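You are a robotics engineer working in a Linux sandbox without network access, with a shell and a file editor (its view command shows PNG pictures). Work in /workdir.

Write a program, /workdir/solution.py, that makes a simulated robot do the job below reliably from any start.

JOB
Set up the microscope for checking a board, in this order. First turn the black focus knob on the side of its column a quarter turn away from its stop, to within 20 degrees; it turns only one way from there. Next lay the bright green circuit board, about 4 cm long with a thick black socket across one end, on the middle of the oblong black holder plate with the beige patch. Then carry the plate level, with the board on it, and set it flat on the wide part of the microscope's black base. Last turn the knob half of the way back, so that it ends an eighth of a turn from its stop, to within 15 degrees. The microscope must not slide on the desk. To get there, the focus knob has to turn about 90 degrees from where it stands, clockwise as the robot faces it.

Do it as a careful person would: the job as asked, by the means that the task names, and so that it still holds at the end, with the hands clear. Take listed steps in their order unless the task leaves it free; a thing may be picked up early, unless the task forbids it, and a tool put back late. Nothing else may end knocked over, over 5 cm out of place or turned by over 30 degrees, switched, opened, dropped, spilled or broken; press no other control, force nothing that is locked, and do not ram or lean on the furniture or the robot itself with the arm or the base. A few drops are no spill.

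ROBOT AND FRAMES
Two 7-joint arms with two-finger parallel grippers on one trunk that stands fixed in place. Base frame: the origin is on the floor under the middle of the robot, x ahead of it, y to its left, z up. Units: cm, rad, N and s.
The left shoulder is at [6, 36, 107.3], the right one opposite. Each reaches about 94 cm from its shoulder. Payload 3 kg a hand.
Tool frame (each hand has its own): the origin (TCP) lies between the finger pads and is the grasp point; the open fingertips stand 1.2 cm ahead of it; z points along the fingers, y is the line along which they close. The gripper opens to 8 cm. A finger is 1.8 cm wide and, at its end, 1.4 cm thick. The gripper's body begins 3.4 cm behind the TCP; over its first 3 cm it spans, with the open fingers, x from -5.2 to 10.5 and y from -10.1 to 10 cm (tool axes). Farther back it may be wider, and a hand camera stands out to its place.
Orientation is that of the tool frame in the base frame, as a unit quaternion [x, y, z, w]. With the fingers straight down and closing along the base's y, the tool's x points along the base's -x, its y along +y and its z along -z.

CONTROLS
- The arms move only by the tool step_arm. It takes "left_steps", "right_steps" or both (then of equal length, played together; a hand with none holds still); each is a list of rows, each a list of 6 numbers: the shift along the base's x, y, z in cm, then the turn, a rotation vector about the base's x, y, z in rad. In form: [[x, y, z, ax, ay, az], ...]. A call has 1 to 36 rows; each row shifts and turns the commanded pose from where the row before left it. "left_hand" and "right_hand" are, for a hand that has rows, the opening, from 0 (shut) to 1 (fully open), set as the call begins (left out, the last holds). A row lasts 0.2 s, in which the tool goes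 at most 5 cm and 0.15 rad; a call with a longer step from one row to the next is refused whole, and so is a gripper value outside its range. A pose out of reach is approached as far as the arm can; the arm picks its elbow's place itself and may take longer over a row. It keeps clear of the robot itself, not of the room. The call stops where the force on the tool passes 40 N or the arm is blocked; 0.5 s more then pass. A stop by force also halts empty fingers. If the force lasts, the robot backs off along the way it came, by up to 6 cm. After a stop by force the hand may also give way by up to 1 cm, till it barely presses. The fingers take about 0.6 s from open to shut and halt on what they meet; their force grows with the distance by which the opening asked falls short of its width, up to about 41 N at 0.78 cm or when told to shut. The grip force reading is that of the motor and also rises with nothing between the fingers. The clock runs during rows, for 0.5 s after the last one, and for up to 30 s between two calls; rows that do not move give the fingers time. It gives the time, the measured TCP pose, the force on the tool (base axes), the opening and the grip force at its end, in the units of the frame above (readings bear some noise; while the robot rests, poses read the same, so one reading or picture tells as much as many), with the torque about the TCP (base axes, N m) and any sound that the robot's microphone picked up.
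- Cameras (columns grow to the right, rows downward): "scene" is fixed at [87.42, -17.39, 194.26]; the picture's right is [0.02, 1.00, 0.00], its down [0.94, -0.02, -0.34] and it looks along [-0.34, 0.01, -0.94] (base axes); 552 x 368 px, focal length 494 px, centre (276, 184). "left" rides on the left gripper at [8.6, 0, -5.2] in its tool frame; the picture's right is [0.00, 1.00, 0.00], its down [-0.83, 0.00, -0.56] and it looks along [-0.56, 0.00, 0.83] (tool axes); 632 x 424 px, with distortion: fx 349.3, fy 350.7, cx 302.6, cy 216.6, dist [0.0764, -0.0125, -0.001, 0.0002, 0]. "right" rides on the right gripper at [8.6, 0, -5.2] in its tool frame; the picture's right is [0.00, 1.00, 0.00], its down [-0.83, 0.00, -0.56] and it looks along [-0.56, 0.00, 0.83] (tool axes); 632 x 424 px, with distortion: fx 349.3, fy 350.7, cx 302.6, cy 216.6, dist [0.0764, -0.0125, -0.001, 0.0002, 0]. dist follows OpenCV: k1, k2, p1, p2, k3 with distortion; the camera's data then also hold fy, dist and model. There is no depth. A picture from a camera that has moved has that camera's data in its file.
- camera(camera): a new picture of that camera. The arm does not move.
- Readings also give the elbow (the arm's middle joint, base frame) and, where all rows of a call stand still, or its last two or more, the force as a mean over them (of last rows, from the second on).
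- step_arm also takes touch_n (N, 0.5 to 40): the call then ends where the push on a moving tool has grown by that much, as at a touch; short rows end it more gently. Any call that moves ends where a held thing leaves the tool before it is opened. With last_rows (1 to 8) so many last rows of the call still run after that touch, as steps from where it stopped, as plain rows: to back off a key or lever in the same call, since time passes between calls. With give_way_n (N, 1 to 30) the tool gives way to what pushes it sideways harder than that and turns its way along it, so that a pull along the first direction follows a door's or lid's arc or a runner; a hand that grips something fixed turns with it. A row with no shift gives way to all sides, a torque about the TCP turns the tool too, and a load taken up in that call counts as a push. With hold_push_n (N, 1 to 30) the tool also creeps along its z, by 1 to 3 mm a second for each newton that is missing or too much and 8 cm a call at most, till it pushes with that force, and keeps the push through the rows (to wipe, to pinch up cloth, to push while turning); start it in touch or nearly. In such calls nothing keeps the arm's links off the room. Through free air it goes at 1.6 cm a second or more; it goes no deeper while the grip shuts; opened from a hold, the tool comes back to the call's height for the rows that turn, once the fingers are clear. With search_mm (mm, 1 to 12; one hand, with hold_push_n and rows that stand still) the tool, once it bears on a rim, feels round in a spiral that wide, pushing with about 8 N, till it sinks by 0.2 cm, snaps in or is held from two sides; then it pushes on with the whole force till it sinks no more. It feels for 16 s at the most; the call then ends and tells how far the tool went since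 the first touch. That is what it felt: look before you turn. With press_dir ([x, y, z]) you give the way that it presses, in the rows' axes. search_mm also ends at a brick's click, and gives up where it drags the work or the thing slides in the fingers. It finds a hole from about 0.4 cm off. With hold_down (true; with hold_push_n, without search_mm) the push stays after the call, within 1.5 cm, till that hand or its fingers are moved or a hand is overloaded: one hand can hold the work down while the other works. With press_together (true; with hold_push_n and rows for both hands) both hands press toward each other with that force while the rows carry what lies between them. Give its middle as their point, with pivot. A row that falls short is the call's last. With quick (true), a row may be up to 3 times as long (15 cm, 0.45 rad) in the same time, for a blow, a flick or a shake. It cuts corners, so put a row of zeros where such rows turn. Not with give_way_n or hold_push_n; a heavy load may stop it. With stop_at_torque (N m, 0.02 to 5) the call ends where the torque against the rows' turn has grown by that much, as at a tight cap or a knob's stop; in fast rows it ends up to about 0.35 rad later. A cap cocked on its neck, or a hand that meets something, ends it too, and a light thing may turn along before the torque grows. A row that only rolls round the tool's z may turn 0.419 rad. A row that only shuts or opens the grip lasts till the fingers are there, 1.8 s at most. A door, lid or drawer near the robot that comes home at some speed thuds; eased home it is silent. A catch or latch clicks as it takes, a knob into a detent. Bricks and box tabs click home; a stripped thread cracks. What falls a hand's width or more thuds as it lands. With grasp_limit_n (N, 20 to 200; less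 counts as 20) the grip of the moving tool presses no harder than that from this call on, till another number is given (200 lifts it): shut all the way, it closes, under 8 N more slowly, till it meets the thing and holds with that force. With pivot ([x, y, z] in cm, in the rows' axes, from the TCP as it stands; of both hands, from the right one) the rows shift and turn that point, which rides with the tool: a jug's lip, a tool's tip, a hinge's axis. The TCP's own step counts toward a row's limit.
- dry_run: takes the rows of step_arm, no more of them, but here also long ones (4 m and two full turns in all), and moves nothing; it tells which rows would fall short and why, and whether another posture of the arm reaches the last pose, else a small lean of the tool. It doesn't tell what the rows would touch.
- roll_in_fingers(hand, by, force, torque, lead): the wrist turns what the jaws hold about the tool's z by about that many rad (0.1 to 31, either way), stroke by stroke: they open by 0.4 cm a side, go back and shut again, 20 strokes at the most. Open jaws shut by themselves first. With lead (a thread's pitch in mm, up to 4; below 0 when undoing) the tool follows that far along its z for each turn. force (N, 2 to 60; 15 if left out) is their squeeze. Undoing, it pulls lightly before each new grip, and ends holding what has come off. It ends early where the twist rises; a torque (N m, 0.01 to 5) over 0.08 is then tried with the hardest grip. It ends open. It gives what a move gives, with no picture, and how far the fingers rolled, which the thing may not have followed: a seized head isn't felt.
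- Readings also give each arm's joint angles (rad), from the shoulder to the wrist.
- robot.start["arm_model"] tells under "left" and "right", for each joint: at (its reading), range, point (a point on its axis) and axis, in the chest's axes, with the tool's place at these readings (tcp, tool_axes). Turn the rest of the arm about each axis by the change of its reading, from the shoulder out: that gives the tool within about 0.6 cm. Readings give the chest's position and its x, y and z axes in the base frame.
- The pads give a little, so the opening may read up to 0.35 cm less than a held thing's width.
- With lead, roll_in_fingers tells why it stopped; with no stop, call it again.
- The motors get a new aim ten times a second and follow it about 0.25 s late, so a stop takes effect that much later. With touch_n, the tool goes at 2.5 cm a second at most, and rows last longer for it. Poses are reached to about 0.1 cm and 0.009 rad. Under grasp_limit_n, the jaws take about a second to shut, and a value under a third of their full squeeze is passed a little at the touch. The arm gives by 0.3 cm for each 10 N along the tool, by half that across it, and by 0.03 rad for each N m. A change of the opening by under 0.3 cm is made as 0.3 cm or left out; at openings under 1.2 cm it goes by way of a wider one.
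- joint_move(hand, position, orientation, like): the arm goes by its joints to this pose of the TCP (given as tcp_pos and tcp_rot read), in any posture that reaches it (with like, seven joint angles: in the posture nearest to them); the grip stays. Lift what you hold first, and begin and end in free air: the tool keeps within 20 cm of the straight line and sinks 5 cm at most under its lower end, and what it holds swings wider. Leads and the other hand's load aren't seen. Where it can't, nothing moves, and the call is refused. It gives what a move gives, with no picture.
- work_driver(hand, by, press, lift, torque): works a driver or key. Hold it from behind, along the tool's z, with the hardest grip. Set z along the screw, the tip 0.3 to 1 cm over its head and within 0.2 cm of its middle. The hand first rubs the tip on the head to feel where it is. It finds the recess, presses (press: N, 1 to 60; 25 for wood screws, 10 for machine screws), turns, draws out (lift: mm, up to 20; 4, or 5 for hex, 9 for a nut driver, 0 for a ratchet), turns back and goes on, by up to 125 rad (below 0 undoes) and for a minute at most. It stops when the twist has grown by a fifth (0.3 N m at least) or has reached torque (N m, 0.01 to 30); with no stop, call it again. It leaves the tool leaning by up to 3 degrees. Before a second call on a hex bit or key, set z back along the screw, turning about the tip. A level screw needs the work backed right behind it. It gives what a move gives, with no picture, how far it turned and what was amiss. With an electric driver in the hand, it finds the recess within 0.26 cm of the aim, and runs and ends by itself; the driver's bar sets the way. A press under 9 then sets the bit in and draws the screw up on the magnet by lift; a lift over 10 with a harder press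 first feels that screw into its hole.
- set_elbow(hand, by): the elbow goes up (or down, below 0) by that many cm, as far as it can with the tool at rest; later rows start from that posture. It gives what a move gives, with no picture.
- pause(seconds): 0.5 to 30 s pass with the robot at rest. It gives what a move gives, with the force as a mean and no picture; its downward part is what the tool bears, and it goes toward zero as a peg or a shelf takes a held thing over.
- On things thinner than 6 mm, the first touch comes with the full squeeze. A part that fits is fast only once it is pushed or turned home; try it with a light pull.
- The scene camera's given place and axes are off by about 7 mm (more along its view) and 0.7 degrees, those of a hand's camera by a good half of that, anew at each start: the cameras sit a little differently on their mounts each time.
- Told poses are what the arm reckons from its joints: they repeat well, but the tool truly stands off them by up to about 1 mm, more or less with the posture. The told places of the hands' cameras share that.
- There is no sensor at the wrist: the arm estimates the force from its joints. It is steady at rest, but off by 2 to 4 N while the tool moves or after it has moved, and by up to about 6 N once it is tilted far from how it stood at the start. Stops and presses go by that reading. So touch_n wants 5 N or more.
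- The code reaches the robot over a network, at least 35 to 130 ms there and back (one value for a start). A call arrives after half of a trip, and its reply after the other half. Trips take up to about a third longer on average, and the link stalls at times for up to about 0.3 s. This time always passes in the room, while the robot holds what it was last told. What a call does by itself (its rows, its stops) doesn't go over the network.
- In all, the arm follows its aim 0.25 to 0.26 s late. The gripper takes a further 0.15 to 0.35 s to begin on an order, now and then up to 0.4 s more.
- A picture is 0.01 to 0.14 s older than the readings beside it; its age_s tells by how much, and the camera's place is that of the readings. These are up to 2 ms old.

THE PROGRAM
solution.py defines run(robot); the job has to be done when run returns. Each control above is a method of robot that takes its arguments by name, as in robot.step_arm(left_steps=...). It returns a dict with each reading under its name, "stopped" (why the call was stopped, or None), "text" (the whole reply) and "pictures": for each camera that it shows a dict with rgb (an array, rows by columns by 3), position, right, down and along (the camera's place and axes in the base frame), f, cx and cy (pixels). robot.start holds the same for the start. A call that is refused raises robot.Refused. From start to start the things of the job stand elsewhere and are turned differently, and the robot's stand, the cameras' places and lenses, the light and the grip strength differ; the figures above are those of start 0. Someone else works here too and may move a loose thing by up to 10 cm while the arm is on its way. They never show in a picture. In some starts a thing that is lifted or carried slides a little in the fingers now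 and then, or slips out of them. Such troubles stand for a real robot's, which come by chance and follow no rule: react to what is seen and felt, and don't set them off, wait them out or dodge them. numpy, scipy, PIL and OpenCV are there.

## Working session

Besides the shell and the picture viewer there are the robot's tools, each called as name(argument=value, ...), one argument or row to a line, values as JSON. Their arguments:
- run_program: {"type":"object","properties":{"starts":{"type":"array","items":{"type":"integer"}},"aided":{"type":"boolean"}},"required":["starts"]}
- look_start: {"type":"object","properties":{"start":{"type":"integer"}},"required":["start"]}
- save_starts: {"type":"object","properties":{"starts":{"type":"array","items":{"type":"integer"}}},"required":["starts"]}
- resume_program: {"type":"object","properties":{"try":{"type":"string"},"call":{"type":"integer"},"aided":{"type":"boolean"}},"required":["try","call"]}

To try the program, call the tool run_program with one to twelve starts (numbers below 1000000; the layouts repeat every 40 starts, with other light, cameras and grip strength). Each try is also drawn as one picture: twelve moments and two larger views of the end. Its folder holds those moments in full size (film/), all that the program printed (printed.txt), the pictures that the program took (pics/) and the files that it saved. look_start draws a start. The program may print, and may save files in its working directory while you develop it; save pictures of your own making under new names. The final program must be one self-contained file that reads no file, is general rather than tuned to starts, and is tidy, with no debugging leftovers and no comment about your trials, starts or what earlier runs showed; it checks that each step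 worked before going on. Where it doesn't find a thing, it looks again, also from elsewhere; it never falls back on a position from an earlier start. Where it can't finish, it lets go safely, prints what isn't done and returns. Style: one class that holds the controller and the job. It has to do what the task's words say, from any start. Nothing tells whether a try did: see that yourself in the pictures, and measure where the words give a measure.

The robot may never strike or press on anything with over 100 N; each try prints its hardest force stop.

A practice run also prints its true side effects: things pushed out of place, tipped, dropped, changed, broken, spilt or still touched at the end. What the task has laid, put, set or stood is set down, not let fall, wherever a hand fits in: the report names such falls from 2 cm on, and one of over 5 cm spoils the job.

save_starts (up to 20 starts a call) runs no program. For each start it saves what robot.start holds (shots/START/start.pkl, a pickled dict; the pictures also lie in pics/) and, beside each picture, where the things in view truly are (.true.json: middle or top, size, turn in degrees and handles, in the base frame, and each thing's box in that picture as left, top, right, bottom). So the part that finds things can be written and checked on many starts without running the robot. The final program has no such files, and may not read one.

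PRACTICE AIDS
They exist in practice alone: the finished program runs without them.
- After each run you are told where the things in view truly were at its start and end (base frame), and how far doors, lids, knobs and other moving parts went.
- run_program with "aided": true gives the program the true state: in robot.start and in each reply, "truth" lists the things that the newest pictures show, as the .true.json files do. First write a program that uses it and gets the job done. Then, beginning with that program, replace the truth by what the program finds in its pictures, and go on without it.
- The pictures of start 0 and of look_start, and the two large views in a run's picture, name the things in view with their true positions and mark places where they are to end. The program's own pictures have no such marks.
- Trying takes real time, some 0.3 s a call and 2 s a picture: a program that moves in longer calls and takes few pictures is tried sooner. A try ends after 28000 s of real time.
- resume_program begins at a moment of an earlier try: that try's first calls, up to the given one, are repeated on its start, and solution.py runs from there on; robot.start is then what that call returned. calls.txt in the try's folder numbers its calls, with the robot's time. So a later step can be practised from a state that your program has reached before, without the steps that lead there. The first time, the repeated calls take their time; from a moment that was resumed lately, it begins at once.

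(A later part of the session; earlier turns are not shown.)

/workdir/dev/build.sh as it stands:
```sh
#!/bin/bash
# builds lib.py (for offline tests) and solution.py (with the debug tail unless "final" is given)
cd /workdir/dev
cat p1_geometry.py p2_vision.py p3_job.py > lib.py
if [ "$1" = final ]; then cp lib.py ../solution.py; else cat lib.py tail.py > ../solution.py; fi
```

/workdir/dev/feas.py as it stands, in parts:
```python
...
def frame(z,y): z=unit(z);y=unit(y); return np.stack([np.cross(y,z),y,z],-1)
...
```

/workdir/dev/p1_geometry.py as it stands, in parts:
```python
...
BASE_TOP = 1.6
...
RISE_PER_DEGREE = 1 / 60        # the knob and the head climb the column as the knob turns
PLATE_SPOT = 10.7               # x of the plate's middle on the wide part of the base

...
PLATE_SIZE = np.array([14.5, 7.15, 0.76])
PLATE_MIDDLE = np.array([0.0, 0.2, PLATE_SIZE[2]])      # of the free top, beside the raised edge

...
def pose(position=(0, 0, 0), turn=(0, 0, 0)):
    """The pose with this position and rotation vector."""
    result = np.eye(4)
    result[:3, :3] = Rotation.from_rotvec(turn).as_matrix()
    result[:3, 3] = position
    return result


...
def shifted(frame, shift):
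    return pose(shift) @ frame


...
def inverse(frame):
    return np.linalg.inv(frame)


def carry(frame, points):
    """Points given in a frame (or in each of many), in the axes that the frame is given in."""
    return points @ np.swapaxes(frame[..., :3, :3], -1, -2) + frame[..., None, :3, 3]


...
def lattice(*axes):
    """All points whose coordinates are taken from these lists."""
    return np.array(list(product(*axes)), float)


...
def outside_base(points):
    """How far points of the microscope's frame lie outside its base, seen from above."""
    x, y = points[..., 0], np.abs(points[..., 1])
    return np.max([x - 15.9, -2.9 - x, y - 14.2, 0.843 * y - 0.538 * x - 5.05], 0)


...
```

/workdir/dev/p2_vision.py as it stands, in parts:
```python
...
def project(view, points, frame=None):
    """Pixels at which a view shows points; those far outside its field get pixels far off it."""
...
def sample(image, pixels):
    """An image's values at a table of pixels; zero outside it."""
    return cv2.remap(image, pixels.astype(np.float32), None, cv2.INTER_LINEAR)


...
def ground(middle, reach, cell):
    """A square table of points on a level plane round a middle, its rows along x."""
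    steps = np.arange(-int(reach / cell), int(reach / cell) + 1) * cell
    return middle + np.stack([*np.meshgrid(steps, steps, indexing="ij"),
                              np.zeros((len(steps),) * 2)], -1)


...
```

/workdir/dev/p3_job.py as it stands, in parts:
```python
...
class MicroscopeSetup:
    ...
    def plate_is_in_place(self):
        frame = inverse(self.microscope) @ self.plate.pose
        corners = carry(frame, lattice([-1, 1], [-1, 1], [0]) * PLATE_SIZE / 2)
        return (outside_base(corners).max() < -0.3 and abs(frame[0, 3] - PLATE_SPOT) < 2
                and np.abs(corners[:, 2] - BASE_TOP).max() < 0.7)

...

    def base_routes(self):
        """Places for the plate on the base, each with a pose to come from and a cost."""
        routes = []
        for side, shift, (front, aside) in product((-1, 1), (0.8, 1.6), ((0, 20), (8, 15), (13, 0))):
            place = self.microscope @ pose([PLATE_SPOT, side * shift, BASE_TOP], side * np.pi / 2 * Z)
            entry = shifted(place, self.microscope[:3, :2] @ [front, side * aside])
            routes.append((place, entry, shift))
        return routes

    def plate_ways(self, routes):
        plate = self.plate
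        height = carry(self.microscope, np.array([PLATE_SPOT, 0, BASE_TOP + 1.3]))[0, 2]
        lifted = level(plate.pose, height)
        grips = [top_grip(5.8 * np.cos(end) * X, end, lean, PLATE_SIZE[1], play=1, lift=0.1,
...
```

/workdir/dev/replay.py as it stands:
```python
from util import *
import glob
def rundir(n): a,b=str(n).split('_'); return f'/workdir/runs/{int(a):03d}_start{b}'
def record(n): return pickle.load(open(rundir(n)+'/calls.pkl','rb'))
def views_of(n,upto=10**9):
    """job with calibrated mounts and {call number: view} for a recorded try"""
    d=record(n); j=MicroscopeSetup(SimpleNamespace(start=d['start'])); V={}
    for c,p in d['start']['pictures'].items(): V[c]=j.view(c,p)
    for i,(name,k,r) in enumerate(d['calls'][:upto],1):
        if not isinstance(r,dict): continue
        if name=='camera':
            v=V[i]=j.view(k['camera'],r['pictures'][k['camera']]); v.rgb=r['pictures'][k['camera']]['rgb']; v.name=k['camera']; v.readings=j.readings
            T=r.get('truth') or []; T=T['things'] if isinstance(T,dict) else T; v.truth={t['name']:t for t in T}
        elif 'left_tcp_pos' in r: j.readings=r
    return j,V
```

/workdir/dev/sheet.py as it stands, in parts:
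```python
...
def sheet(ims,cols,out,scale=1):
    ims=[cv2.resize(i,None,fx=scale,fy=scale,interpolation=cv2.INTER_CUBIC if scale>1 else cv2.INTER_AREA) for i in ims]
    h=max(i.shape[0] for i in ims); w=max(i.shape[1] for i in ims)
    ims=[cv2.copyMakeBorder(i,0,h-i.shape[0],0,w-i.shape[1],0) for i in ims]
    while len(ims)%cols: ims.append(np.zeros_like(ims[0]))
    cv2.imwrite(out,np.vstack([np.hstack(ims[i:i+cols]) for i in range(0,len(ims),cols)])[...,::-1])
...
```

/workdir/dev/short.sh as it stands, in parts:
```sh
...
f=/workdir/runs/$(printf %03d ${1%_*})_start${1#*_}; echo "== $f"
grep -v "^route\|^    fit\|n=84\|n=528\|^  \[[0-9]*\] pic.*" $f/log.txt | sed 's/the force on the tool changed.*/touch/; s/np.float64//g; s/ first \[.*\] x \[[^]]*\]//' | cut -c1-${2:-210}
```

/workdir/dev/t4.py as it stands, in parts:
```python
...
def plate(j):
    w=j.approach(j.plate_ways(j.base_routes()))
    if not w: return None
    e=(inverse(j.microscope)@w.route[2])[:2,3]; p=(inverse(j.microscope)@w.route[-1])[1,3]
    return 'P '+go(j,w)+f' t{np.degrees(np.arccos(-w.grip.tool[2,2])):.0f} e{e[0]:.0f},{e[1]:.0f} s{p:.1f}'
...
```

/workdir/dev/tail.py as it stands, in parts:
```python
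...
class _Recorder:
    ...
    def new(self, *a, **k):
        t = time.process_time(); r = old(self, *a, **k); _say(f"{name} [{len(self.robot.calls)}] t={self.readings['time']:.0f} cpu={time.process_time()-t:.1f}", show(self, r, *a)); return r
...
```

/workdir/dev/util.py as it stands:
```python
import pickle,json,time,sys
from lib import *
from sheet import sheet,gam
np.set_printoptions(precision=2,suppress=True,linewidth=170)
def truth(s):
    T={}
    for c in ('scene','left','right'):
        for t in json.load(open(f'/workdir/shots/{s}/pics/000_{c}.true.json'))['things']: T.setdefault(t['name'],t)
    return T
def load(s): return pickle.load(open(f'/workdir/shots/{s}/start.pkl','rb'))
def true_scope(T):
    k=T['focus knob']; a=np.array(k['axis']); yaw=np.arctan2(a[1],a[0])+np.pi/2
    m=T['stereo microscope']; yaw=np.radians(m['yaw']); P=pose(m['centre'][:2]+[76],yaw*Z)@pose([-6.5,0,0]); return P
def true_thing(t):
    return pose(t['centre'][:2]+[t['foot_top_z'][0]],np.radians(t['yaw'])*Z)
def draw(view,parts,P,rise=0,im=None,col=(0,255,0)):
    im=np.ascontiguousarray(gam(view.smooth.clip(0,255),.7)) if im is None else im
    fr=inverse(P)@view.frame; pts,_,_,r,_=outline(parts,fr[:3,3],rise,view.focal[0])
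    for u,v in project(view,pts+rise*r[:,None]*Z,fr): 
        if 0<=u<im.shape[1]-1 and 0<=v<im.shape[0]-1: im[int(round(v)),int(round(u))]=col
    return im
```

View /workdir/pics/v.png

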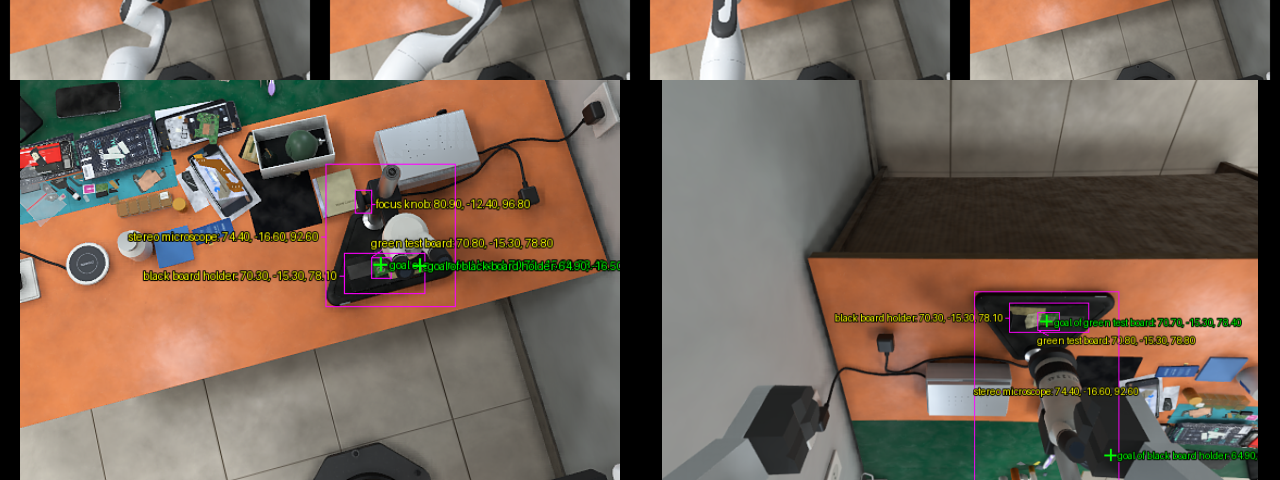

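```bash
cd /workdir/dev && cat > ed.py <<'E'
P1,P2,P3='/workdir/dev/p1_geometry.py','/workdir/dev/p2_vision.py','/workdir/dev/p3_job.py'
def sub(path, old, new):
    s=open(path).read(); assert s.count(old)==1,(path,old,s.count(old)); open(path,'w').write(s.replace(old,new))
def method(path,name,new):
    """replace a whole method (4 spaces) or function"""
    import re
    s=open(path).read(); m=re.search(r'^( *)def '+name+r'\(.*?(?=^\n*\1(?:def |# ---|class )|^\n*(?:def |class |# ---|[A-Z_]+ =)|\Z)',s,re.S|re.M); assert m,name
    open(path,'w').write(s[:m.start()]+new.lstrip('\n')+s[m.end():])
E
python - <<'E'
from ed import *
sub(P1,"PLATE_SPOT = 10.7 ","PLATE_SPOT = 10.0 ")
method(P3,'base_routes','''
    def base_routes(self):
        """Places for the plate on the base, each with a pose to come from and a cost."""
        routes = []
        for side, shift, yaw in product((-1, 1), (0.8, 1.5, 2.1), (0, -0.25, 0.25)):
            spot = pose([PLATE_SPOT - 1.5 * abs(yaw), side * shift, BASE_TOP], (side * np.pi / 2 + yaw) * Z)
            if outside_base(carry(spot, PLATE_CORNERS)).max() < -0.4:
                for front, aside in ((0, 20), (8, 15), (13, 0)):
                    entry = shifted(spot, [front, side * aside, 0])
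                    routes.append((self.microscope @ spot, self.microscope @ entry,
                                   0.5 * shift ** 2 + 6 * abs(yaw)))
        return routes
''')
sub(P3,'''        corners = carry(frame, lattice([-1, 1], [-1, 1], [0]) * PLATE_SIZE / 2)
        return (outside_base(corners).max() < -0.3 and abs(frame[0, 3] - PLATE_SPOT) < 2
''','''        corners = carry(frame, PLATE_CORNERS)
        return (outside_base(corners).max() < 0.3 and np.hypot(frame[0, 3] - PLATE_SPOT, frame[1, 3]) < 3
''')
sub(P1,"PLATE_MIDDLE = ","PLATE_CORNERS = np.array(list(product([-1, 1], [-1, 1], [0]))) * PLATE_SIZE / 2\nPLATE_MIDDLE = ")
E
./build.sh; export OMP_NUM_THREADS=1; (python t4.py "[0,5,7,8,9,11]" > a.txt 2>&1 &  python t4.py "[26,22,13,14,28,36]" > b.txt 2>&1; wait); cat a.txt b.txt | cut -d'|' -f1,3,4
```

```text
0 K/2 r c9.5 h1.0 l5 m0.72 lean75 | P r c8.8 h1.3 l11 m0.24 t25 e23,2 s2.1 | K/2 r c11.8 h0.5 l5 m0.89 lean75 3s
5 K/1 r c2.8 h2.1 l11 m0.62 lean30 | P l c6.8 h1.3 l7 m0.59 t25 e10,22 s2.1 | K/1 r c3.3 h2.0 l7 m0.92 lean-30 3s
7 K/1 l c1.9 h1.9 l10 m0.69 lean30 | P l c9.0 h1.3 l4 m0.24 t25 e18,17 s2.1 | K/1 l c1.9 h2.0 l9 m0.80 lean30 4s
8 K/1 l c1.8 h1.9 l9 m0.64 lean30 | P l c7.3 h1.3 l6 m0.41 t25 e18,17 s2.1 | K/1 l c1.9 h2.0 l10 m0.87 lean30 3s
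9 K/1 r c1.8 h1.9 l7 m0.55 lean30 | STAGE False 0cm 0deg | NONE 
11 K/1 r c5.9 h1.4 l4 m0.30 lean-45 | P l c8.2 h1.3 l6 m0.66 t25 e10,22 s2.1 | K/1 r c5.2 h1.5 l5 m0.77 lean-45 5s
26 K/1 r c1.9 h3.1 l6 m0.47 lean0 | P l c7.6 h1.3 l7 m0.61 t25 e10,22 s2.1 | K/1 r c2.3 h1.9 l9 m0.48 lean-30 3s
22 K/1 r c0.7 h3.1 l16 m0.58 lean0 | P r c11.9 h2.1 l10 m0.37 t25 e10,-22 s-1.5 | K/1 r c0.6 h3.1 l16 m0.59 lean0 3s
13 K/2 r c6.1 h2.0 l9 m0.26 lean-30 | P r c8.1 h2.1 l10 m0.35 t25 e10,-22 s-1.5 | K/1 r c5.1 h2.0 l9 m0.26 lean-30 3s
14 K/1 l c2.7 h2.7 l13 m0.52 lean15 | P l c6.7 h1.0 l8 m0.46 t17 e10,-22 s-1.5 | K/1 l c1.5 h2.7 l13 m0.58 lean15 2s
28 K/1 l c0.7 h3.1 l16 m0.63 lean0 | P l c4.3 h2.1 l6 m0.47 t25 e10,-22 s-1.5 | K/1 l c0.5 h3.1 l16 m0.88 lean0 3s
36 K/2 r c5.4 h1.5 l4 m0.60 lean-45 | P l c6.9 h1.5 l7 m0.53 t25 e18,-16 s-0.8 | K/1 r c4.7 h1.5 l5 m0.57 lean-45 2s
```

```bash
cd /workdir/dev && python - <<'E'
from ed import *
sub(P3,"((0, 20), (8, 15), (13, 0)):","((0, 20), (8, 15), (13, 0), (-1, 7), (-6, 14)):")
E
./build.sh; export OMP_NUM_THREADS=1; (python t4.py "[0,5,7,8,9,11]" > a.txt 2>&1 &  python t4.py "[26,22,13,14,28,36,4]" > b.txt 2>&1; wait); cat a.txt b.txt | cut -d'|' -f1,3,4
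```

```text
0 K/2 r c9.5 h1.0 l5 m0.72 lean75 | P r c8.2 h1.3 l9 m0.42 t25 e9,9 s2.1 | K/2 r c11.9 h0.5 l5 m0.89 lean75 7s
5 K/1 r c2.8 h2.1 l11 m0.62 lean30 | P l c6.8 h1.3 l7 m0.59 t25 e10,22 s2.1 | K/1 r c3.3 h2.0 l7 m0.92 lean-30 3s
7 K/1 l c1.9 h1.9 l10 m0.69 lean30 | P l c9.0 h1.3 l4 m0.24 t25 e18,17 s2.1 | K/1 l c2.0 h2.0 l9 m0.82 lean30 5s
8 K/1 l c1.8 h1.9 l9 m0.64 lean30 | P l c7.2 h1.3 l11 m0.48 t25 e9,9 s2.1 | K/1 l c1.9 h2.0 l10 m0.87 lean30 4s
9 K/1 r c1.8 h1.9 l7 m0.55 lean30 | P r c15.4 h0.6 l5 m0.21 t25 e9,8 s1.5 | K/1 r c1.8 h2.0 l8 m0.57 lean30 3s
11 K/1 r c5.9 h1.4 l4 m0.30 lean-45 | P l c8.2 h1.3 l7 m0.73 t25 e9,9 s2.1 | K/1 r c5.2 h1.5 l5 m0.77 lean-45 6s
26 K/1 r c1.9 h3.1 l6 m0.47 lean0 | P l c7.5 h1.3 l6 m0.62 t25 e9,9 s2.1 | K/1 r c2.3 h1.9 l9 m0.48 lean-30 4s
22 K/1 r c0.7 h3.1 l16 m0.58 lean0 | P r c9.9 h2.2 l10 m0.39 t25 e9,-9 s-2.1 | K/1 r c0.6 h3.1 l16 m0.59 lean0 4s
13 K/2 r c6.1 h2.0 l9 m0.26 lean-30 | P r c8.1 h2.1 l10 m0.35 t25 e9,-8 s-1.5 | K/1 r c5.1 h2.0 l9 m0.26 lean-30 4s
14 K/1 l c2.7 h2.7 l13 m0.52 lean15 | P l c6.7 h1.4 l8 m0.49 t17 e9,-9 s-2.1 | K/1 l c1.5 h2.7 l13 m0.58 lean15 3s
28 K/1 l c0.7 h3.1 l16 m0.63 lean0 | P l c4.3 h2.1 l6 m0.47 t25 e9,-8 s-1.5 | K/1 l c0.5 h3.1 l16 m0.88 lean0 5s
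36 K/2 r c5.4 h1.5 l4 m0.60 lean-45 | P l c6.9 h1.5 l7 m0.53 t25 e18,-16 s-0.8 | K/1 r c4.7 h1.5 l5 m0.57 lean-45 3s
4 K/1 l c0.7 h3.1 l16 m0.58 lean0 | P l c6.8 h1.4 l6 m0.30 t25 e9,-8 s-0.8 | K/1 l c0.8 h3.1 l16 m0.57 lean0 5s
```

run_program(
  starts=[0,4,9,7,11,26,17,15,34,36],
  aided=true,
)

```text
start 0: the program ran to its end; ended at 303 s after 196 calls; force stops 0; side effects: none; picture: runs/011_start0/film.png
truly, at the start (base frame, cm): focus knob middle [68.6, -49.6, 96.0], turned to -0.0 degrees (shut 0.0, open 300.0); green test board middle [76.5, 21.2, 76.3], turned 62.0 degrees; board holder top [55.8, -6.4, 76.8], turned 77.0 degrees; black board holder middle [56.2, -6.5, 76.5], turned 77.0 degrees; stereo microscope middle [64.8, -42.9, 92.6], turned 87.0 degrees; microscope light key middle [64.5, -49.4, 109.4], slid to -0.0 (shut 0.0, open 0.2); microscope head middle [64.3, -41.1, 97.2], slid to -0.0 (shut 0.0, open 5.0)
truly, at the end (base frame, cm): focus knob middle [68.6, -49.6, 96.8], turned to 44.8 degrees (shut 0.0, open 300.0); green test board middle [63.3, -38.7, 78.8], turned -92.0 degrees; board holder top [63.4, -38.8, 78.4], turned -2.0 degrees; black board holder middle [63.3, -39.2, 78.1], turned -2.0 degrees; stereo microscope middle [64.8, -42.9, 92.6], turned 87.0 degrees; microscope light key middle [64.5, -49.4, 109.4], slid to -0.0 (shut 0.0, open 0.2); microscope head middle [64.3, -41.1, 97.9], slid to 0.75 (shut 0.0, open 5.0)
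truly, parts that move: focus knob turns from 0 (shut) to 300 (open) degrees: -0 at the start, -0 to 89.5 on the way, 44.8 at the end; microscope light key slides from 0 (shut) to 2 (open) mm: -0 at the start, -0 to -0 on the way, -0 at the end; microscope head slides from 0 (shut) to 50 (open) mm: -0 at the start, -0 to 14.9 on the way, 7.5 at the end; alcohol pump dish slides from 0 (shut) to 6 (open) mm: -0 at the start, -0 to -0 on the way, -0 at the end; fifth organiser lid turns from 0 (shut) to 120 (open) degrees: -0 at the start, -0 to -0 on the way, -0 at the end; fourth organiser lid turns from 0 (shut) to 120 (open) degrees: -0 at the start, -0 to -0 on the way, -0 at the end; third organiser lid turns from 0 (shut) to 120 (open) degrees: -0 at the start, -0 to -0 on the way, -0 at the end; second organiser lid turns from 0 (shut) to 120 (open) degrees: -0 at the start, -0 to -0 on the way, -0 at the end
The microscope is set up.

start 4: the program ran to its end; ended at 200 s after 127 calls; force stops 0; side effects: none; picture: runs/011_start4/film.png
truly, at the start (base frame, cm): focus knob middle [57.1, 42.3, 96.0], turned to -0.0 degrees (shut 0.0, open 300.0); green test board middle [16.6, 64.5, 76.3], turned 74.0 degrees; board holder top [30.3, 57.3, 76.8], turned 161.0 degrees; black board holder middle [30.5, 57.6, 76.5], turned 161.0 degrees; stereo microscope middle [54.7, 35.0, 92.6], turned -140.0 degrees; microscope light key middle [59.7, 39.2, 109.4], slid to -0.0 (shut 0.0, open 0.2); microscope head middle [53.8, 33.5, 97.2], slid to -0.0 (shut 0.0, open 5.0)
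truly, at the end (base frame, cm): focus knob middle [57.1, 42.3, 96.8], turned to 45.0 degrees (shut 0.0, open 300.0); green test board middle [51.9, 33.7, 78.8], turned -155.0 degrees; board holder top [52.1, 33.8, 78.4], turned -64.0 degrees; black board holder middle [51.8, 33.6, 78.1], turned -64.0 degrees; stereo microscope middle [54.7, 35.0, 92.6], turned -140.0 degrees; microscope light key middle [59.7, 39.2, 109.4], slid to -0.0 (shut 0.0, open 0.2); microscope head middle [53.8, 33.5, 97.9], slid to 0.75 (shut 0.0, open 5.0)
truly, parts that move: focus knob turns from 0 (shut) to 300 (open) degrees: -0 at the start, -0 to 89.5 on the way, 45 at the end; microscope light key slides from 0 (shut) to 2 (open) mm: -0 at the start, -0 to -0 on the way, -0 at the end; microscope head slides from 0 (shut) to 50 (open) mm: -0 at the start, -0 to 14.9 on the way, 7.5 at the end; alcohol pump dish slides from 0 (shut) to 6 (open) mm: -0 at the start, -0 to -0 on the way, -0 at the end; first organiser lid turns from 0 (shut) to 120 (open) degrees: -0 at the start, -0 to -0 on the way, -0 at the end
The microscope is set up.

start 9: the program ran to its end; ended at 209 s after 127 calls; force stops 0; side effects: none; picture: runs/011_start9/film.png
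truly, at the start (base frame, cm): focus knob middle [65.0, -24.1, 96.0], turned to -0.0 degrees (shut 0.0, open 300.0); green test board middle [73.3, 40.0, 76.3], turned 67.0 degrees; board holder top [68.2, 17.0, 76.8], turned 101.0 degrees; black board holder middle [68.6, 17.1, 76.5], turned 101.0 degrees; stereo microscope middle [72.3, -21.7, 92.6], turned -15.0 degrees; microscope light key middle [66.0, -20.1, 109.4], slid to -0.0 (shut 0.0, open 0.2); microscope head middle [74.1, -21.7, 97.2], slid to -0.0 (shut 0.0, open 5.0)
truly, at the end (base frame, cm): focus knob middle [65.0, -24.1, 96.7], turned to 43.6 degrees (shut 0.0, open 300.0); green test board middle [76.2, -21.9, 78.8], turned 178.0 degrees; board holder top [76.3, -21.7, 78.4], turned -90.0 degrees; black board holder middle [75.9, -21.7, 78.1], turned -90.0 degrees; stereo microscope middle [72.3, -21.7, 92.6], turned -15.0 degrees; microscope light key middle [66.0, -20.1, 109.4], slid to -0.0 (shut 0.0, open 0.2)
truly, parts that move: focus knob turns from 0 (shut) to 300 (open) degrees: -0 at the start, -0 to 89.1 on the way, 43.6 at the end; microscope light key slides from 0 (shut) to 2 (open) mm: -0 at the start, -0 to -0 on the way, -0 at the end; microscope head slides from 0 (shut) to 50 (open) mm: -0 at the start, -0 to 14.9 on the way, 7.3 at the end; alcohol pump dish slides from 0 (shut) to 6 (open) mm: -0 at the start, -0 to -0 on the way, -0 at the end; fifth organiser lid turns from 0 (shut) to 120 (open) degrees: -0 at the start, -0 to -0 on the way, -0 at the end; fourth organiser lid turns from 0 (shut) to 120 (open) degrees: -0 at the start, -0 to -0 on the way, -0 at the end; third organiser lid turns from 0 (shut) to 120 (open) degrees: -0 at the start, -0 to -0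 on the way, -0 at the end; first organiser lid turns from 0 (shut) to 120 (open) degrees: -0 at the start, -0 to -0 on the way, -0 at the end
The microscope is set up.

start 7: the program ran to its end; ended at 227 s after 141 calls; force stops 0; side effects: none; picture: runs/011_start7/film.png
truly, at the start (base frame, cm): focus knob middle [54.1, 31.8, 96.0], turned to -0.0 degrees (shut 0.0, open 300.0); green test board middle [26.5, 73.5, 76.3], turned -57.0 degrees; board holder top [37.4, 61.6, 76.8], turned 78.0 degrees; black board holder middle [37.8, 61.5, 76.5], turned 78.0 degrees; stereo microscope middle [52.9, 39.4, 92.6], turned 67.0 degrees; microscope light key middle [50.4, 33.4, 109.4], slid to -0.0 (shut 0.0, open 0.2); microscope head middle [53.1, 41.2, 97.2], slid to -0.0 (shut 0.0, open 5.0)
truly, at the end (base frame, cm): focus knob middle [54.1, 31.8, 96.8], turned to 45.7 degrees (shut 0.0, open 300.0); green test board middle [52.5, 42.7, 78.8], turned -38.0 degrees; board holder top [52.1, 42.6, 78.4], turned 143.0 degrees; black board holder middle [52.4, 42.9, 78.1], turned 143.0 degrees; stereo microscope middle [52.9, 39.4, 92.6], turned 67.0 degrees; microscope light key middle [50.4, 33.4, 109.4], slid to -0.0 (shut 0.0, open 0.2); microscope head middle [53.1, 41.2, 97.9], slid to 0.76 (shut 0.0, open 5.0)
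truly, parts that move: focus knob turns from 0 (shut) to 300 (open) degrees: -0 at the start, -0 to 90.1 on the way, 45.7 at the end; microscope light key slides from 0 (shut) to 2 (open) mm: -0 at the start, -0 to -0 on the way, -0 at the end; microscope head slides from 0 (shut) to 50 (open) mm: -0 at the start, -0 to 15 on the way, 7.6 at the end; alcohol pump dish slides from 0 (shut) to 6 (open) mm: -0 at the start, -0 to -0 on the way, -0 at the end; first organiser lid turns from 0 (shut) to 120 (open) degrees: -0 at the start, -0 to -0 on the way, -0 at the end; second organiser lid turns from 0 (shut) to 120 (open) degrees: -0 at the start, -0 to -0 on the way, -0 at the end; third organiser lid turns from 0 (shut) to 120 (open) degrees: -0 at the start, -0 to -0 on the way, -0 at the end; fourth organiser lid turns from 0 (shut) to 120 (open) degrees: -0 at the start, -0 to -0 on the way, -0 at the end
The microscope is set up.

start 11: the program ran to its end; ended at 252 s after 161 calls; force stops 0; side effects: none; picture: runs/011_start11/film.png
truly, at the start (base frame, cm): focus knob middle [42.6, -23.4, 96.0], turned to -0.0 degrees (shut 0.0, open 300.0); green test board middle [44.1, 20.4, 76.3], turned -115.0 degrees; board holder top [46.8, 28.6, 76.8], turned 175.0 degrees; black board holder middle [46.8, 29.0, 76.5], turned 175.0 degrees; stereo microscope middle [49.0, -19.1, 92.6], turned 1.0 degrees; microscope light key middle [42.5, -19.3, 109.4], slid to -0.0 (shut 0.0, open 0.2); microscope head middle [50.7, -18.6, 97.2], slid to -0.0 (shut 0.0, open 5.0)
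truly, at the end (base frame, cm): focus knob middle [42.6, -23.4, 96.8], turned to 44.5 degrees (shut 0.0, open 300.0); green test board middle [52.4, -17.2, 78.8], turned -90.0 degrees; board holder top [52.8, -17.3, 78.4], turned -89.0 degrees; black board holder middle [52.4, -17.3, 78.1], turned -89.0 degrees; stereo microscope middle [49.0, -19.1, 92.6], turned 1.0 degrees; microscope light key middle [42.5, -19.3, 109.4], slid to -0.0 (shut 0.0, open 0.2); microscope head middle [50.7, -18.6, 97.9], slid to 0.74 (shut 0.0, open 5.0)
truly, parts that move: focus knob turns from 0 (shut) to 300 (open) degrees: -0 at the start, -0 to 89.4 on the way, 44.5 at the end; microscope light key slides from 0 (shut) to 2 (open) mm: -0 at the start, -0 to -0 on the way, -0 at the end; microscope head slides from 0 (shut) to 50 (open) mm: -0 at the start, -0 to 14.9 on the way, 7.4 at the end; alcohol pump dish slides from 0 (shut) to 6 (open) mm: -0 at the start, -0 to -0 on the way, -0 at the end; first organiser lid turns from 0 (shut) to 120 (open) degrees: -0 at the start, -0 to -0 on the way, -0 at the end; second organiser lid turns from 0 (shut) to 120 (open) degrees: -0 at the start, -0 to -0 on the way, -0 at the end; third organiser lid turns from 0 (shut) to 120 (open) degrees: -0 at the start, -0 to -0 on the way, -0 at the end
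The microscope is set up.

start 26: the program ran to its end; ended at 303 s after 196 calls; force stops 0; side effects: none; picture: runs/011_start26/film.png
truly, at the start (base frame, cm): focus knob middle [47.1, -30.4, 96.0], turned to -0.0 degrees (shut 0.0, open 300.0); green test board middle [49.7, 41.3, 76.3], turned -176.0 degrees; board holder top [50.6, 8.9, 76.8], turned 148.0 degrees; black board holder middle [50.8, 9.2, 76.5], turned 148.0 degrees; stereo microscope middle [54.3, -27.7, 92.6], turned -12.0 degrees; microscope light key middle [47.9, -26.4, 109.4], slid to -0.0 (shut 0.0, open 0.2); microscope head middle [56.1, -27.5, 97.2], slid to -0.0 (shut 0.0, open 5.0); alcohol pump dish middle [73.5, 29.5, 83.8], slid to -0.0 (shut 0.0, open 0.6)
truly, at the end (base frame, cm): focus knob middle [47.1, -30.4, 96.8], turned to 44.9 degrees (shut 0.0, open 300.0); green test board middle [58.5, -26.9, 78.8], turned -102.0 degrees; board holder top [58.6, -26.8, 78.4], turned -101.0 degrees; black board holder middle [58.2, -26.8, 78.1], turned -101.0 degrees; stereo microscope middle [54.3, -27.7, 92.6], turned -12.0 degrees; microscope light key middle [47.9, -26.4, 109.4], slid to -0.0 (shut 0.0, open 0.2); microscope head middle [56.1, -27.5, 97.9], slid to 0.75 (shut 0.0, open 5.0)
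truly, parts that move: focus knob turns from 0 (shut) to 300 (open) degrees: -0 at the start, -0 to 89.7 on the way, 44.9 at the end; microscope light key slides from 0 (shut) to 2 (open) mm: -0 at the start, -0 to -0 on the way, -0 at the end; microscope head slides from 0 (shut) to 50 (open) mm: -0 at the start, -0 to 15 on the way, 7.5 at the end; alcohol pump dish slides from 0 (shut) to 6 (open) mm: -0 at the start, -0 to -0 on the way, -0 at the end; fifth organiser lid turns from 0 (shut) to 120 (open) degrees: -0 at the start, -0 to -0 on the way, -0 at the end; fourth organiser lid turns from 0 (shut) to 120 (open) degrees: -0 at the start, -0 to -0 on the way, -0 at the end; third organiser lid turns from 0 (shut) to 120 (open) degrees: -0 at the start, -0 to -0 on the way, -0 at the end; first organiser lid turns from 0 (shut) to 120 (open) degrees: -0 at the start, -0 to -0 on the way, -0 at the end
The microscope is set up.

start 17: the program ran to its end; ended at 191 s after 117 calls; force stops 0; side effects: none; picture: runs/011_start17/film.png
truly, at the start (base frame, cm): focus knob middle [82.3, -3.5, 96.0], turned to -0.0 degrees (shut 0.0, open 300.0); green test board middle [77.3, 14.6, 76.3], turned 19.0 degrees; board holder top [68.6, 17.8, 76.8], turned 89.0 degrees; black board holder middle [69.0, 17.8, 76.5], turned 89.0 degrees; stereo microscope middle [76.4, -8.5, 92.6], turned -172.0 degrees; microscope light key middle [82.8, -7.5, 109.4], slid to -0.0 (shut 0.0, open 0.2); microscope head middle [74.8, -9.3, 97.2], slid to -0.0 (shut 0.0, open 5.0)
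truly, at the end (base frame, cm): focus knob middle [82.3, -3.5, 96.7], turned to 43.9 degrees (shut 0.0, open 300.0); green test board middle [72.4, -7.7, 78.8], turned 96.0 degrees; board holder top [72.3, -8.0, 78.4], turned 97.0 degrees; black board holder middle [72.7, -7.9, 78.1], turned 97.0 degrees; stereo microscope middle [76.4, -8.5, 92.6], turned -172.0 degrees
truly, parts that move: focus knob turns from 0 (shut) to 300 (open) degrees: -0 at the start, -0 to 88.9 on the way, 43.9 at the end; microscope light key slides from 0 (shut) to 2 (open) mm: -0 at the start, -0 to -0 on the way, -0 at the end; microscope head slides from 0 (shut) to 50 (open) mm: -0 at the start, -0 to 14.8 on the way, 7.3 at the end; first organiser lid turns from 0 (shut) to 120 (open) degrees: -0 at the start, -0 to -0 on the way, -0 at the end; second organiser lid turns from 0 (shut) to 120 (open) degrees: -0 at the start, -0 to -0 on the way, -0 at the end; third organiser lid turns from 0 (shut) to 120 (open) degrees: -0 at the start, -0 to -0 on the way, -0 at the end
The microscope is set up.

start 15: the program ran to its end; ended at 300 s after 193 calls; force stops 0; side effects: none; picture: runs/011_start15/film.png
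truly, at the start (base frame, cm): focus knob middle [73.0, -15.1, 96.0], turned to -0.0 degrees (shut 0.0, open 300.0); green test board middle [77.1, 34.5, 76.3], turned -74.0 degrees; board holder top [66.4, 8.0, 76.8], turned -101.0 degrees; black board holder middle [66.0, 8.0, 76.5], turned -101.0 degrees; stereo microscope middle [68.1, -21.1, 92.6], turned -161.0 degrees; microscope light key middle [74.3, -19.0, 109.4], slid to -0.0 (shut 0.0, open 0.2); microscope head middle [66.7, -22.2, 97.2], slid to -0.0 (shut 0.0, open 5.0)
truly, at the end (base frame, cm): focus knob middle [73.0, -15.1, 96.7], turned to 44.3 degrees (shut 0.0, open 300.0); green test board middle [65.1, -21.3, 78.8], turned 17.0 degrees; board holder top [65.1, -21.2, 78.4], turned -71.0 degrees; black board holder middle [64.7, -21.4, 78.1], turned -71.0 degrees; stereo microscope middle [68.1, -21.1, 92.6], turned -161.0 degrees
truly, parts that move: focus knob turns from 0 (shut) to 300 (open) degrees: -0 at the start, -0 to 89 on the way, 44.3 at the end; microscope light key slides from 0 (shut) to 2 (open) mm: -0 at the start, -0 to -0 on the way, -0 at the end; microscope head slides from 0 (shut) to 50 (open) mm: -0 at the start, -0 to 14.8 on the way, 7.4 at the end; alcohol pump dish slides from 0 (shut) to 6 (open) mm: -0 at the start, -0 to -0 on the way, -0 at the end; fifth organiser lid turns from 0 (shut) to 120 (open) degrees: -0 at the start, -0 to -0 on the way, -0 at the end; fourth organiser lid turns from 0 (shut) to 120 (open) degrees: -0 at the start, -0 to -0 on the way, -0 at the end; third organiser lid turns from 0 (shut) to 120 (open) degrees: -0 at the start, -0 to -0 on the way, -0 at the end; second organiser lid turns from 0 (shut) to 120 (open) degrees: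 -0 at the start, -0 to -0 on the way, -0 at the end
The microscope is set up.

start 34: the program ran to its end; ended at 195 s after 116 calls; force stops 0; side effects: none; picture: runs/011_start34/film.png
truly, at the start (base frame, cm): focus knob middle [46.1, -21.5, 96.0], turned to -0.0 degrees (shut 0.0, open 300.0); green test board middle [45.8, 35.2, 76.3], turned 180.0 degrees; board holder top [41.0, 10.6, 76.8], turned -93.0 degrees; black board holder middle [40.6, 10.6, 76.5], turned -93.0 degrees; stereo microscope middle [40.4, -26.6, 92.6], turned -171.0 degrees; microscope light key middle [46.8, -25.5, 109.4], slid to -0.0 (shut 0.0, open 0.2); microscope head middle [38.8, -27.4, 97.2], slid to -0.0 (shut 0.0, open 5.0)
truly, at the end (base frame, cm): focus knob middle [46.1, -21.5, 96.7], turned to 44.4 degrees (shut 0.0, open 300.0); green test board middle [36.8, -26.3, 78.8], turned -171.0 degrees; black board holder middle [36.9, -26.2, 78.1], turned -80.0 degrees; stereo microscope middle [40.4, -26.6, 92.6], turned -171.0 degrees; microscope light key middle [46.8, -25.5, 109.4], slid to -0.0 (shut 0.0, open 0.2); microscope head middle [38.8, -27.4, 97.9], slid to 0.74 (shut 0.0, open 5.0)
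truly, parts that move: focus knob turns from 0 (shut) to 300 (open) degrees: -0 at the start, -0 to 90.1 on the way, 44.4 at the end; microscope light key slides from 0 (shut) to 2 (open) mm: -0 at the start, -0 to -0 on the way, -0 at the end; microscope head slides from 0 (shut) to 50 (open) mm: -0 at the start, -0 to 15 on the way, 7.4 at the end; alcohol pump dish slides from 0 (shut) to 6 (open) mm: -0 at the start, -0 to -0 on the way, -0 at the end; fifth organiser lid turns from 0 (shut) to 120 (open) degrees: -0 at the start, -0 to -0 on the way, -0 at the end; fourth organiser lid turns from 0 (shut) to 120 (open) degrees: -0 at the start, -0 to -0 on the way, -0 at the end; third organiser lid turns from 0 (shut) to 120 (open) degrees: -0 at the start, -0 to -0 on the way, -0 at the end; first organiser lid turns from 0 (shut) to 120 (open) degrees: -0 at the start, -0 to -0 on the way, -0 at the end
The microscope is set up.

start 36: the program ran to its end; ended at 483 s after 351 calls; force stops 0; side effects: none; picture: runs/011_start36/film.png
truly, at the start (base frame, cm): focus knob middle [83.3, -17.0, 96.0], turned to -0.0 degrees (shut 0.0, open 300.0); green test board middle [72.2, 46.1, 76.3], turned 47.0 degrees; board holder top [73.9, 10.7, 76.8], turned -48.0 degrees; black board holder middle [73.6, 10.4, 76.5], turned -48.0 degrees; stereo microscope middle [76.6, -20.8, 92.6], turned 177.0 degrees; microscope light key middle [83.1, -21.1, 109.4], slid to -0.0 (shut 0.0, open 0.2)
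truly, at the end (base frame, cm): focus knob middle [83.3, -17.0, 97.5], turned to 90.3 degrees (shut 0.0, open 300.0); green test board middle [73.7, 10.4, 77.2], turned 42.0 degrees; board holder top [73.9, 10.7, 76.8], turned -48.0 degrees; black board holder middle [73.6, 10.4, 76.5], turned -48.0 degrees; stereo microscope middle [76.6, -20.8, 92.6], turned 177.0 degrees; blue phone battery middle [92.5, 18.1, 76.2], turned 94.0 degrees; black rubber pad middle [96.4, 1.7, 76.0], turned 90.0 degrees; blue screen cloth middle [91.9, 27.2, 76.3], its own corners [[95.8, 23.2, 76.3], [95.8, 31.0, 76.3], [88.0, 31.2, 76.3], [88.0, 23.4, 76.3]], 100% lying open; rosin pot lid middle [100.1, 23.3, 78.7], turned 90.0 degrees; beige pocket book middle [94.1, -10.5, 76.5], turned 91.0 degrees; alcohol pump dish middle [93.5, 34.5, 83.8], slid to -0.0 (shut 0.0, open 0.6); white plastic sleeve middle [102.9, 13.3, 76.0], its own corners [[97.1, 6.0, 76.1], [112.0, 11.7, 76.0], [108.6, 20.7, 76.0], [93.7, 15.0, 76.0]], 100% lying open; alcohol pump pot middle [93.5, 34.5, 79.4], turned 90.0 degrees; microscope head middle [74.8, -21.3, 98.7], slid to 1.5 (shut 0.0, open 5.0); white-battery phone frame middle [104.2, 13.8, 76.3], turned 18.0 degrees; small plastic sleeve middle [103.3, 20.2, 76.0], its own corners [[99.1, 17.3, 76.0], [108.4, 19.7, 76.0], [107.6, 23.2, 76.0], [98.3, 20.8, 76.0]], 100% lying open
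truly, parts that move: focus knob turns from 0 (shut) to 300 (open) degrees: -0 at the start, -0 to 90.4 on the way, 90.3 at the end; microscope light key slides from 0 (shut) to 2 (open) mm: -0 at the start, -0 to -0 on the way, -0 at the end; microscope head slides from 0 (shut) to 50 (open) mm: -0 at the start, -0 to 15.1 on the way, 15 at the end; alcohol pump dish slides from 0 (shut) to 6 (open) mm: -0 at the start, -0 to -0 on the way, -0 at the end; fifth organiser lid turns from 0 (shut) to 120 (open) degrees: -0 at the start, -0 to -0 on the way, -0 at the end; fourth organiser lid turns from 0 (shut) to 120 (open) degrees: -0 at the start, -0 to -0 on the way, -0 at the end; third organiser lid turns from 0 (shut) to 120 (open) degrees: -0 at the start, -0 to -0 on the way, -0 at the end; first organiser lid turns from 0 (shut) to 120 (open) degrees: -0 at the start, -0 to -0 on the way, -0 at the end
Not done, as the board and the plate do not stay as they are put: put the board on the plate and the plate on the base; turn the knob half of the way back; take the hands clear
```

```bash
cd /workdir/dev && awk '/^stroke/{c++} c>=2' ../runs/011_start36/log.txt | grep -v "^route" | sed -n '28,62p' | sed 's/the force on the tool changed.*/touch/; s/ first \[.*\] x \[[^]]*\]//; s/rise 0.00->0.000//' | cut -c1-190
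```

```text
    fit n=2 (73.74,10.49,76.82|42.5 t0.0) -> (73.68,10.43,76.83|41.4 t0.2)  share 0.56 like 0.80
    fit n=2 (72.47,9.95,76.95|-142.5 t0.0) -> (72.41,9.78,76.97|-144.9 t0.1)  share 0.33 like 0.83
    fit n=2 (66.33,11.07,75.74|30.0 t0.0) -> (66.60,11.16,75.74|41.4 t0.0)  share 0.20 like 0.46
    fit n=2 (67.26,13.92,76.95|-45.0 t0.0) -> (67.50,13.91,76.94|-45.8 t0.0)  share 0.10 like 0.49
locate [87] t=143 cpu=0.1 circuit board True (73.68,10.43,76.83|41.4 t0.2)
plan [87] t=143 cpu=0.7 n=1620 left cost 6.61 q [-0.03  0.48  0.33  2.11  0.44  0.24 -0.99] width 7.15 route (73.52,10.42,78.90|-47.6 t0.0) (70.04,2.93,78.90|-63.2 t0.0) (66.56,-4.56,78.90|-
  [95] pic left truth: [('focus k', [83.3, -17.0, 97.5], 90.3, None), ('green t', [73.6, 10.4, 77.2], 42.0, 1), ('black b', [73.6, 10.4, 76.5], -48.0, 0)]
    fit n=4 (73.52,10.42,76.19|-47.6 t1.7) -> (73.26,10.70,76.07|-48.2 t0.4)  share 0.85 like 0.71
    fit n=4 (73.52,10.38,75.74|-52.5 t0.0) -> (73.29,10.68,75.94|-48.2 t0.2)  share 0.86 like 0.71
    fit n=4 (66.77,19.20,75.74|127.5 t0.0) -> (67.67,17.17,75.92|130.1 t0.3)  share 0.20 like 0.46
locate [95] t=154 cpu=0.1 holder plate True (73.29,10.68,75.94|-48.2 t0.2)
    fit n=2 (73.68,10.43,76.83|41.4 t0.2) -> (73.57,10.43,76.75|41.9 t0.6)  share 0.64 like 0.67
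    fit n=2 (72.32,10.01,76.70|-150.0 t0.0) -> (72.50,9.83,76.68|-150.7 t0.5)  share 0.31 like 0.81
    fit n=2 (87.11,-1.44,75.74|0.0 t0.0) -> (86.75,-1.61,75.73|-1.5 t0.0)  share 0.15 like 0.48
    fit n=2 (87.11,-0.61,75.74|0.0 t0.0) -> (86.72,-0.94,75.73|-3.2 t0.0)  share 0.17 like 0.49
locate [95] t=154 cpu=0.1 circuit board True (73.57,10.43,76.75|41.9 t0.6)
  [98] pic left truth: [('focus k', [83.3, -17.0, 97.5], 90.3, None), ('green t', [73.6, 10.4, 77.2], 42.0, 1), ('black b', [73.6, 10.4, 76.5], -48.0, 0)]
    fit n=4 (73.29,10.68,75.94|-48.2 t0.2) -> (73.17,10.82,76.03|-48.3 t0.4)  share 0.79 like 0.60
    fit n=4 (72.70,10.72,75.74|-45.0 t0.0) -> (73.17,10.82,75.99|-48.3 t0.5)  share 0.79 like 0.58
    fit n=4 (80.48,3.97,75.74|172.5 t0.0) -> (80.41,4.15,75.69|166.8 t0.4)  share 0.06 like 0.45
    fit n=4 (86.19,10.72,75.74|120.0 t0.0) -> (87.28,11.06,75.82|122.5 t0.2)  share 0.08 like 0.51
locate [98] t=157 cpu=0.1 holder plate True (73.17,10.82,76.03|-48.3 t0.4)
    fit n=2 (73.57,10.43,76.75|41.9 t0.6) -> (74.01,10.08,76.69|41.3 t2.1)  share 0.56 like 0.45
    fit n=2 (71.98,10.54,76.79|-135.0 t0.0) -> (72.40,9.84,76.75|-142.1 t1.0)  share 0.41 like 0.61
    fit n=2 (69.86,-7.02,75.74|-172.5 t0.0) -> (69.77,-7.28,75.77|-173.3 t0.1)  share 0.11 like 0.53
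locate [98] t=157 cpu=0.1 circuit board True (72.40,9.84,76.75|-142.1 t1.0)
take [99] t=159 cpu=0.4 holder plate False width 7.99
plan [99] t=159 cpu=0.3 n=96 left cost 1.24 q [ 0.33  0.71  0.08  1.52 -0.07  0.93 -2.05] width 3.12 route (72.40,9.84,78.74|-142.1 t0.0) (73.32,10.95,78.74|-138.3 t0.0) (73.32,10.95,76.79|-
  [105] pic left truth: [('focus k', [83.3, -17.0, 97.5], 90.3, None), ('green t', [73.6, 10.4, 77.2], 42.0, 1), ('black b', [73.6, 10.4, 76.5], -48.0, 0)]
    fit n=2 (72.40,9.84,76.75|-142.1 t1.0) -> (72.60,9.94,76.69|-143.8 t0.9)  share 0.24 like 0.83
    fit n=2 (72.41,10.10,76.79|-142.5 t0.0) -> (72.90,10.18,76.88|-142.9 t0.4)  share 0.33 like 0.78
    fit n=2 (72.41,10.35,76.79|-150.0 t0.0) -> (72.91,10.22,76.89|-144.2 t0.4)  share 0.38 like 0.80
    fit n=2 (72.66,10.10,76.79|-150.0 t0.0) -> (72.91,10.20,76.88|-143.6 t0.4)  share 0.35 like 0.79
locate [105] t=166 cpu=0.1 circuit board True (72.91,10.22,76.89|-144.2 t0.4)
  [108] pic left truth: [('focus k', [83.3, -17.0, 97.5], 90.3, None), ('green t', [73.6, 10.4, 77.2], 42.0, 1), ('black b', [73.6, 10.4, 76.5], -48.0, 0)]
```

```bash
cd /workdir/dev && cat > odd.sh <<'E'
#!/bin/bash
# only the lines that show trouble
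for r in "$@"; do for f in /workdir/runs/$(printf %03d ${r%_*})_start${r#*_}; do echo "== $(basename $f)"
grep "False\|REFUSED\|NONE\|stopped\|Error\|^make_room\|^in hand" $f/log.txt | grep -v "touch_n': 6" | sed 's/the force on the tool changed.*/touch/; s/np.float64//g; s/ cpu=[0-9.]*//' | cut -c1-170 | head -${N:-12}; done; done
E
chmod +x odd.sh; ./odd.sh 11_{0,4,9,7,11,26,17,15,34}
```

```text
== 011_start0
take [102] t=162 holder plate False width 8.01
REFUSED joint_move it found no way there; nothing moved
== 011_start4
take [50] t=77 circuit board False width 4.9
== 011_start9
== 011_start7
== 011_start11
take [89] t=143 holder plate False width 8.01
== 011_start26
take [81] t=128 holder plate False width 8.01
take [93] t=144 circuit board False width 4.9
take [116] t=175 holder plate False width 8.01
== 011_start17
== 011_start15
take [61] t=103 circuit board False width 4.9
take [96] t=154 holder plate False width 8.01
take [130] t=202 holder plate False width 8.01
locate [136] t=209 circuit board False (66.29,7.24,76.65|-12.3 t1.8)
take [137] t=210 circuit board False width 4.9
== 011_start34
```

```bash
cd /workdir/dev && cat > t9.py <<'E'
from replay import *
ims=[]
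for run,ks in (('11_36',(87,95,98,105,108)),('11_15',(130,133,136))):
    j,V=views_of(run,140)
    for k,v in V.items():
        if isinstance(k,int) and any(abs(k-q)<=1 for q in ks) and 'green test board' in v.truth:
            B=true_thing(v.truth['green test board']); B[2,3]=v.truth['green test board']['centre'][2]-0.37
            pts=carry(B,ground(np.array([0,0,0.16]),3.2,0.028)); px=project(v,pts); im=gam(sample(v.rgb.astype(np.float32),px).astype(np.uint8),.6)
            for g in np.arange(-3,3.1,1): 
                c=int((g+3.2)/0.028); im[c,:6]=255; im[:6,c]=255
            cv2.putText(im,f'{k} {(inverse(B)@v.frame)[:3,3].round()}',(8,20),0,0.45,(255,255,0),1); ims.append(im)
sheet(ims,len(ims),'/workdir/pics/v.png')
E
python t9.py
```

```text
(no output)
```

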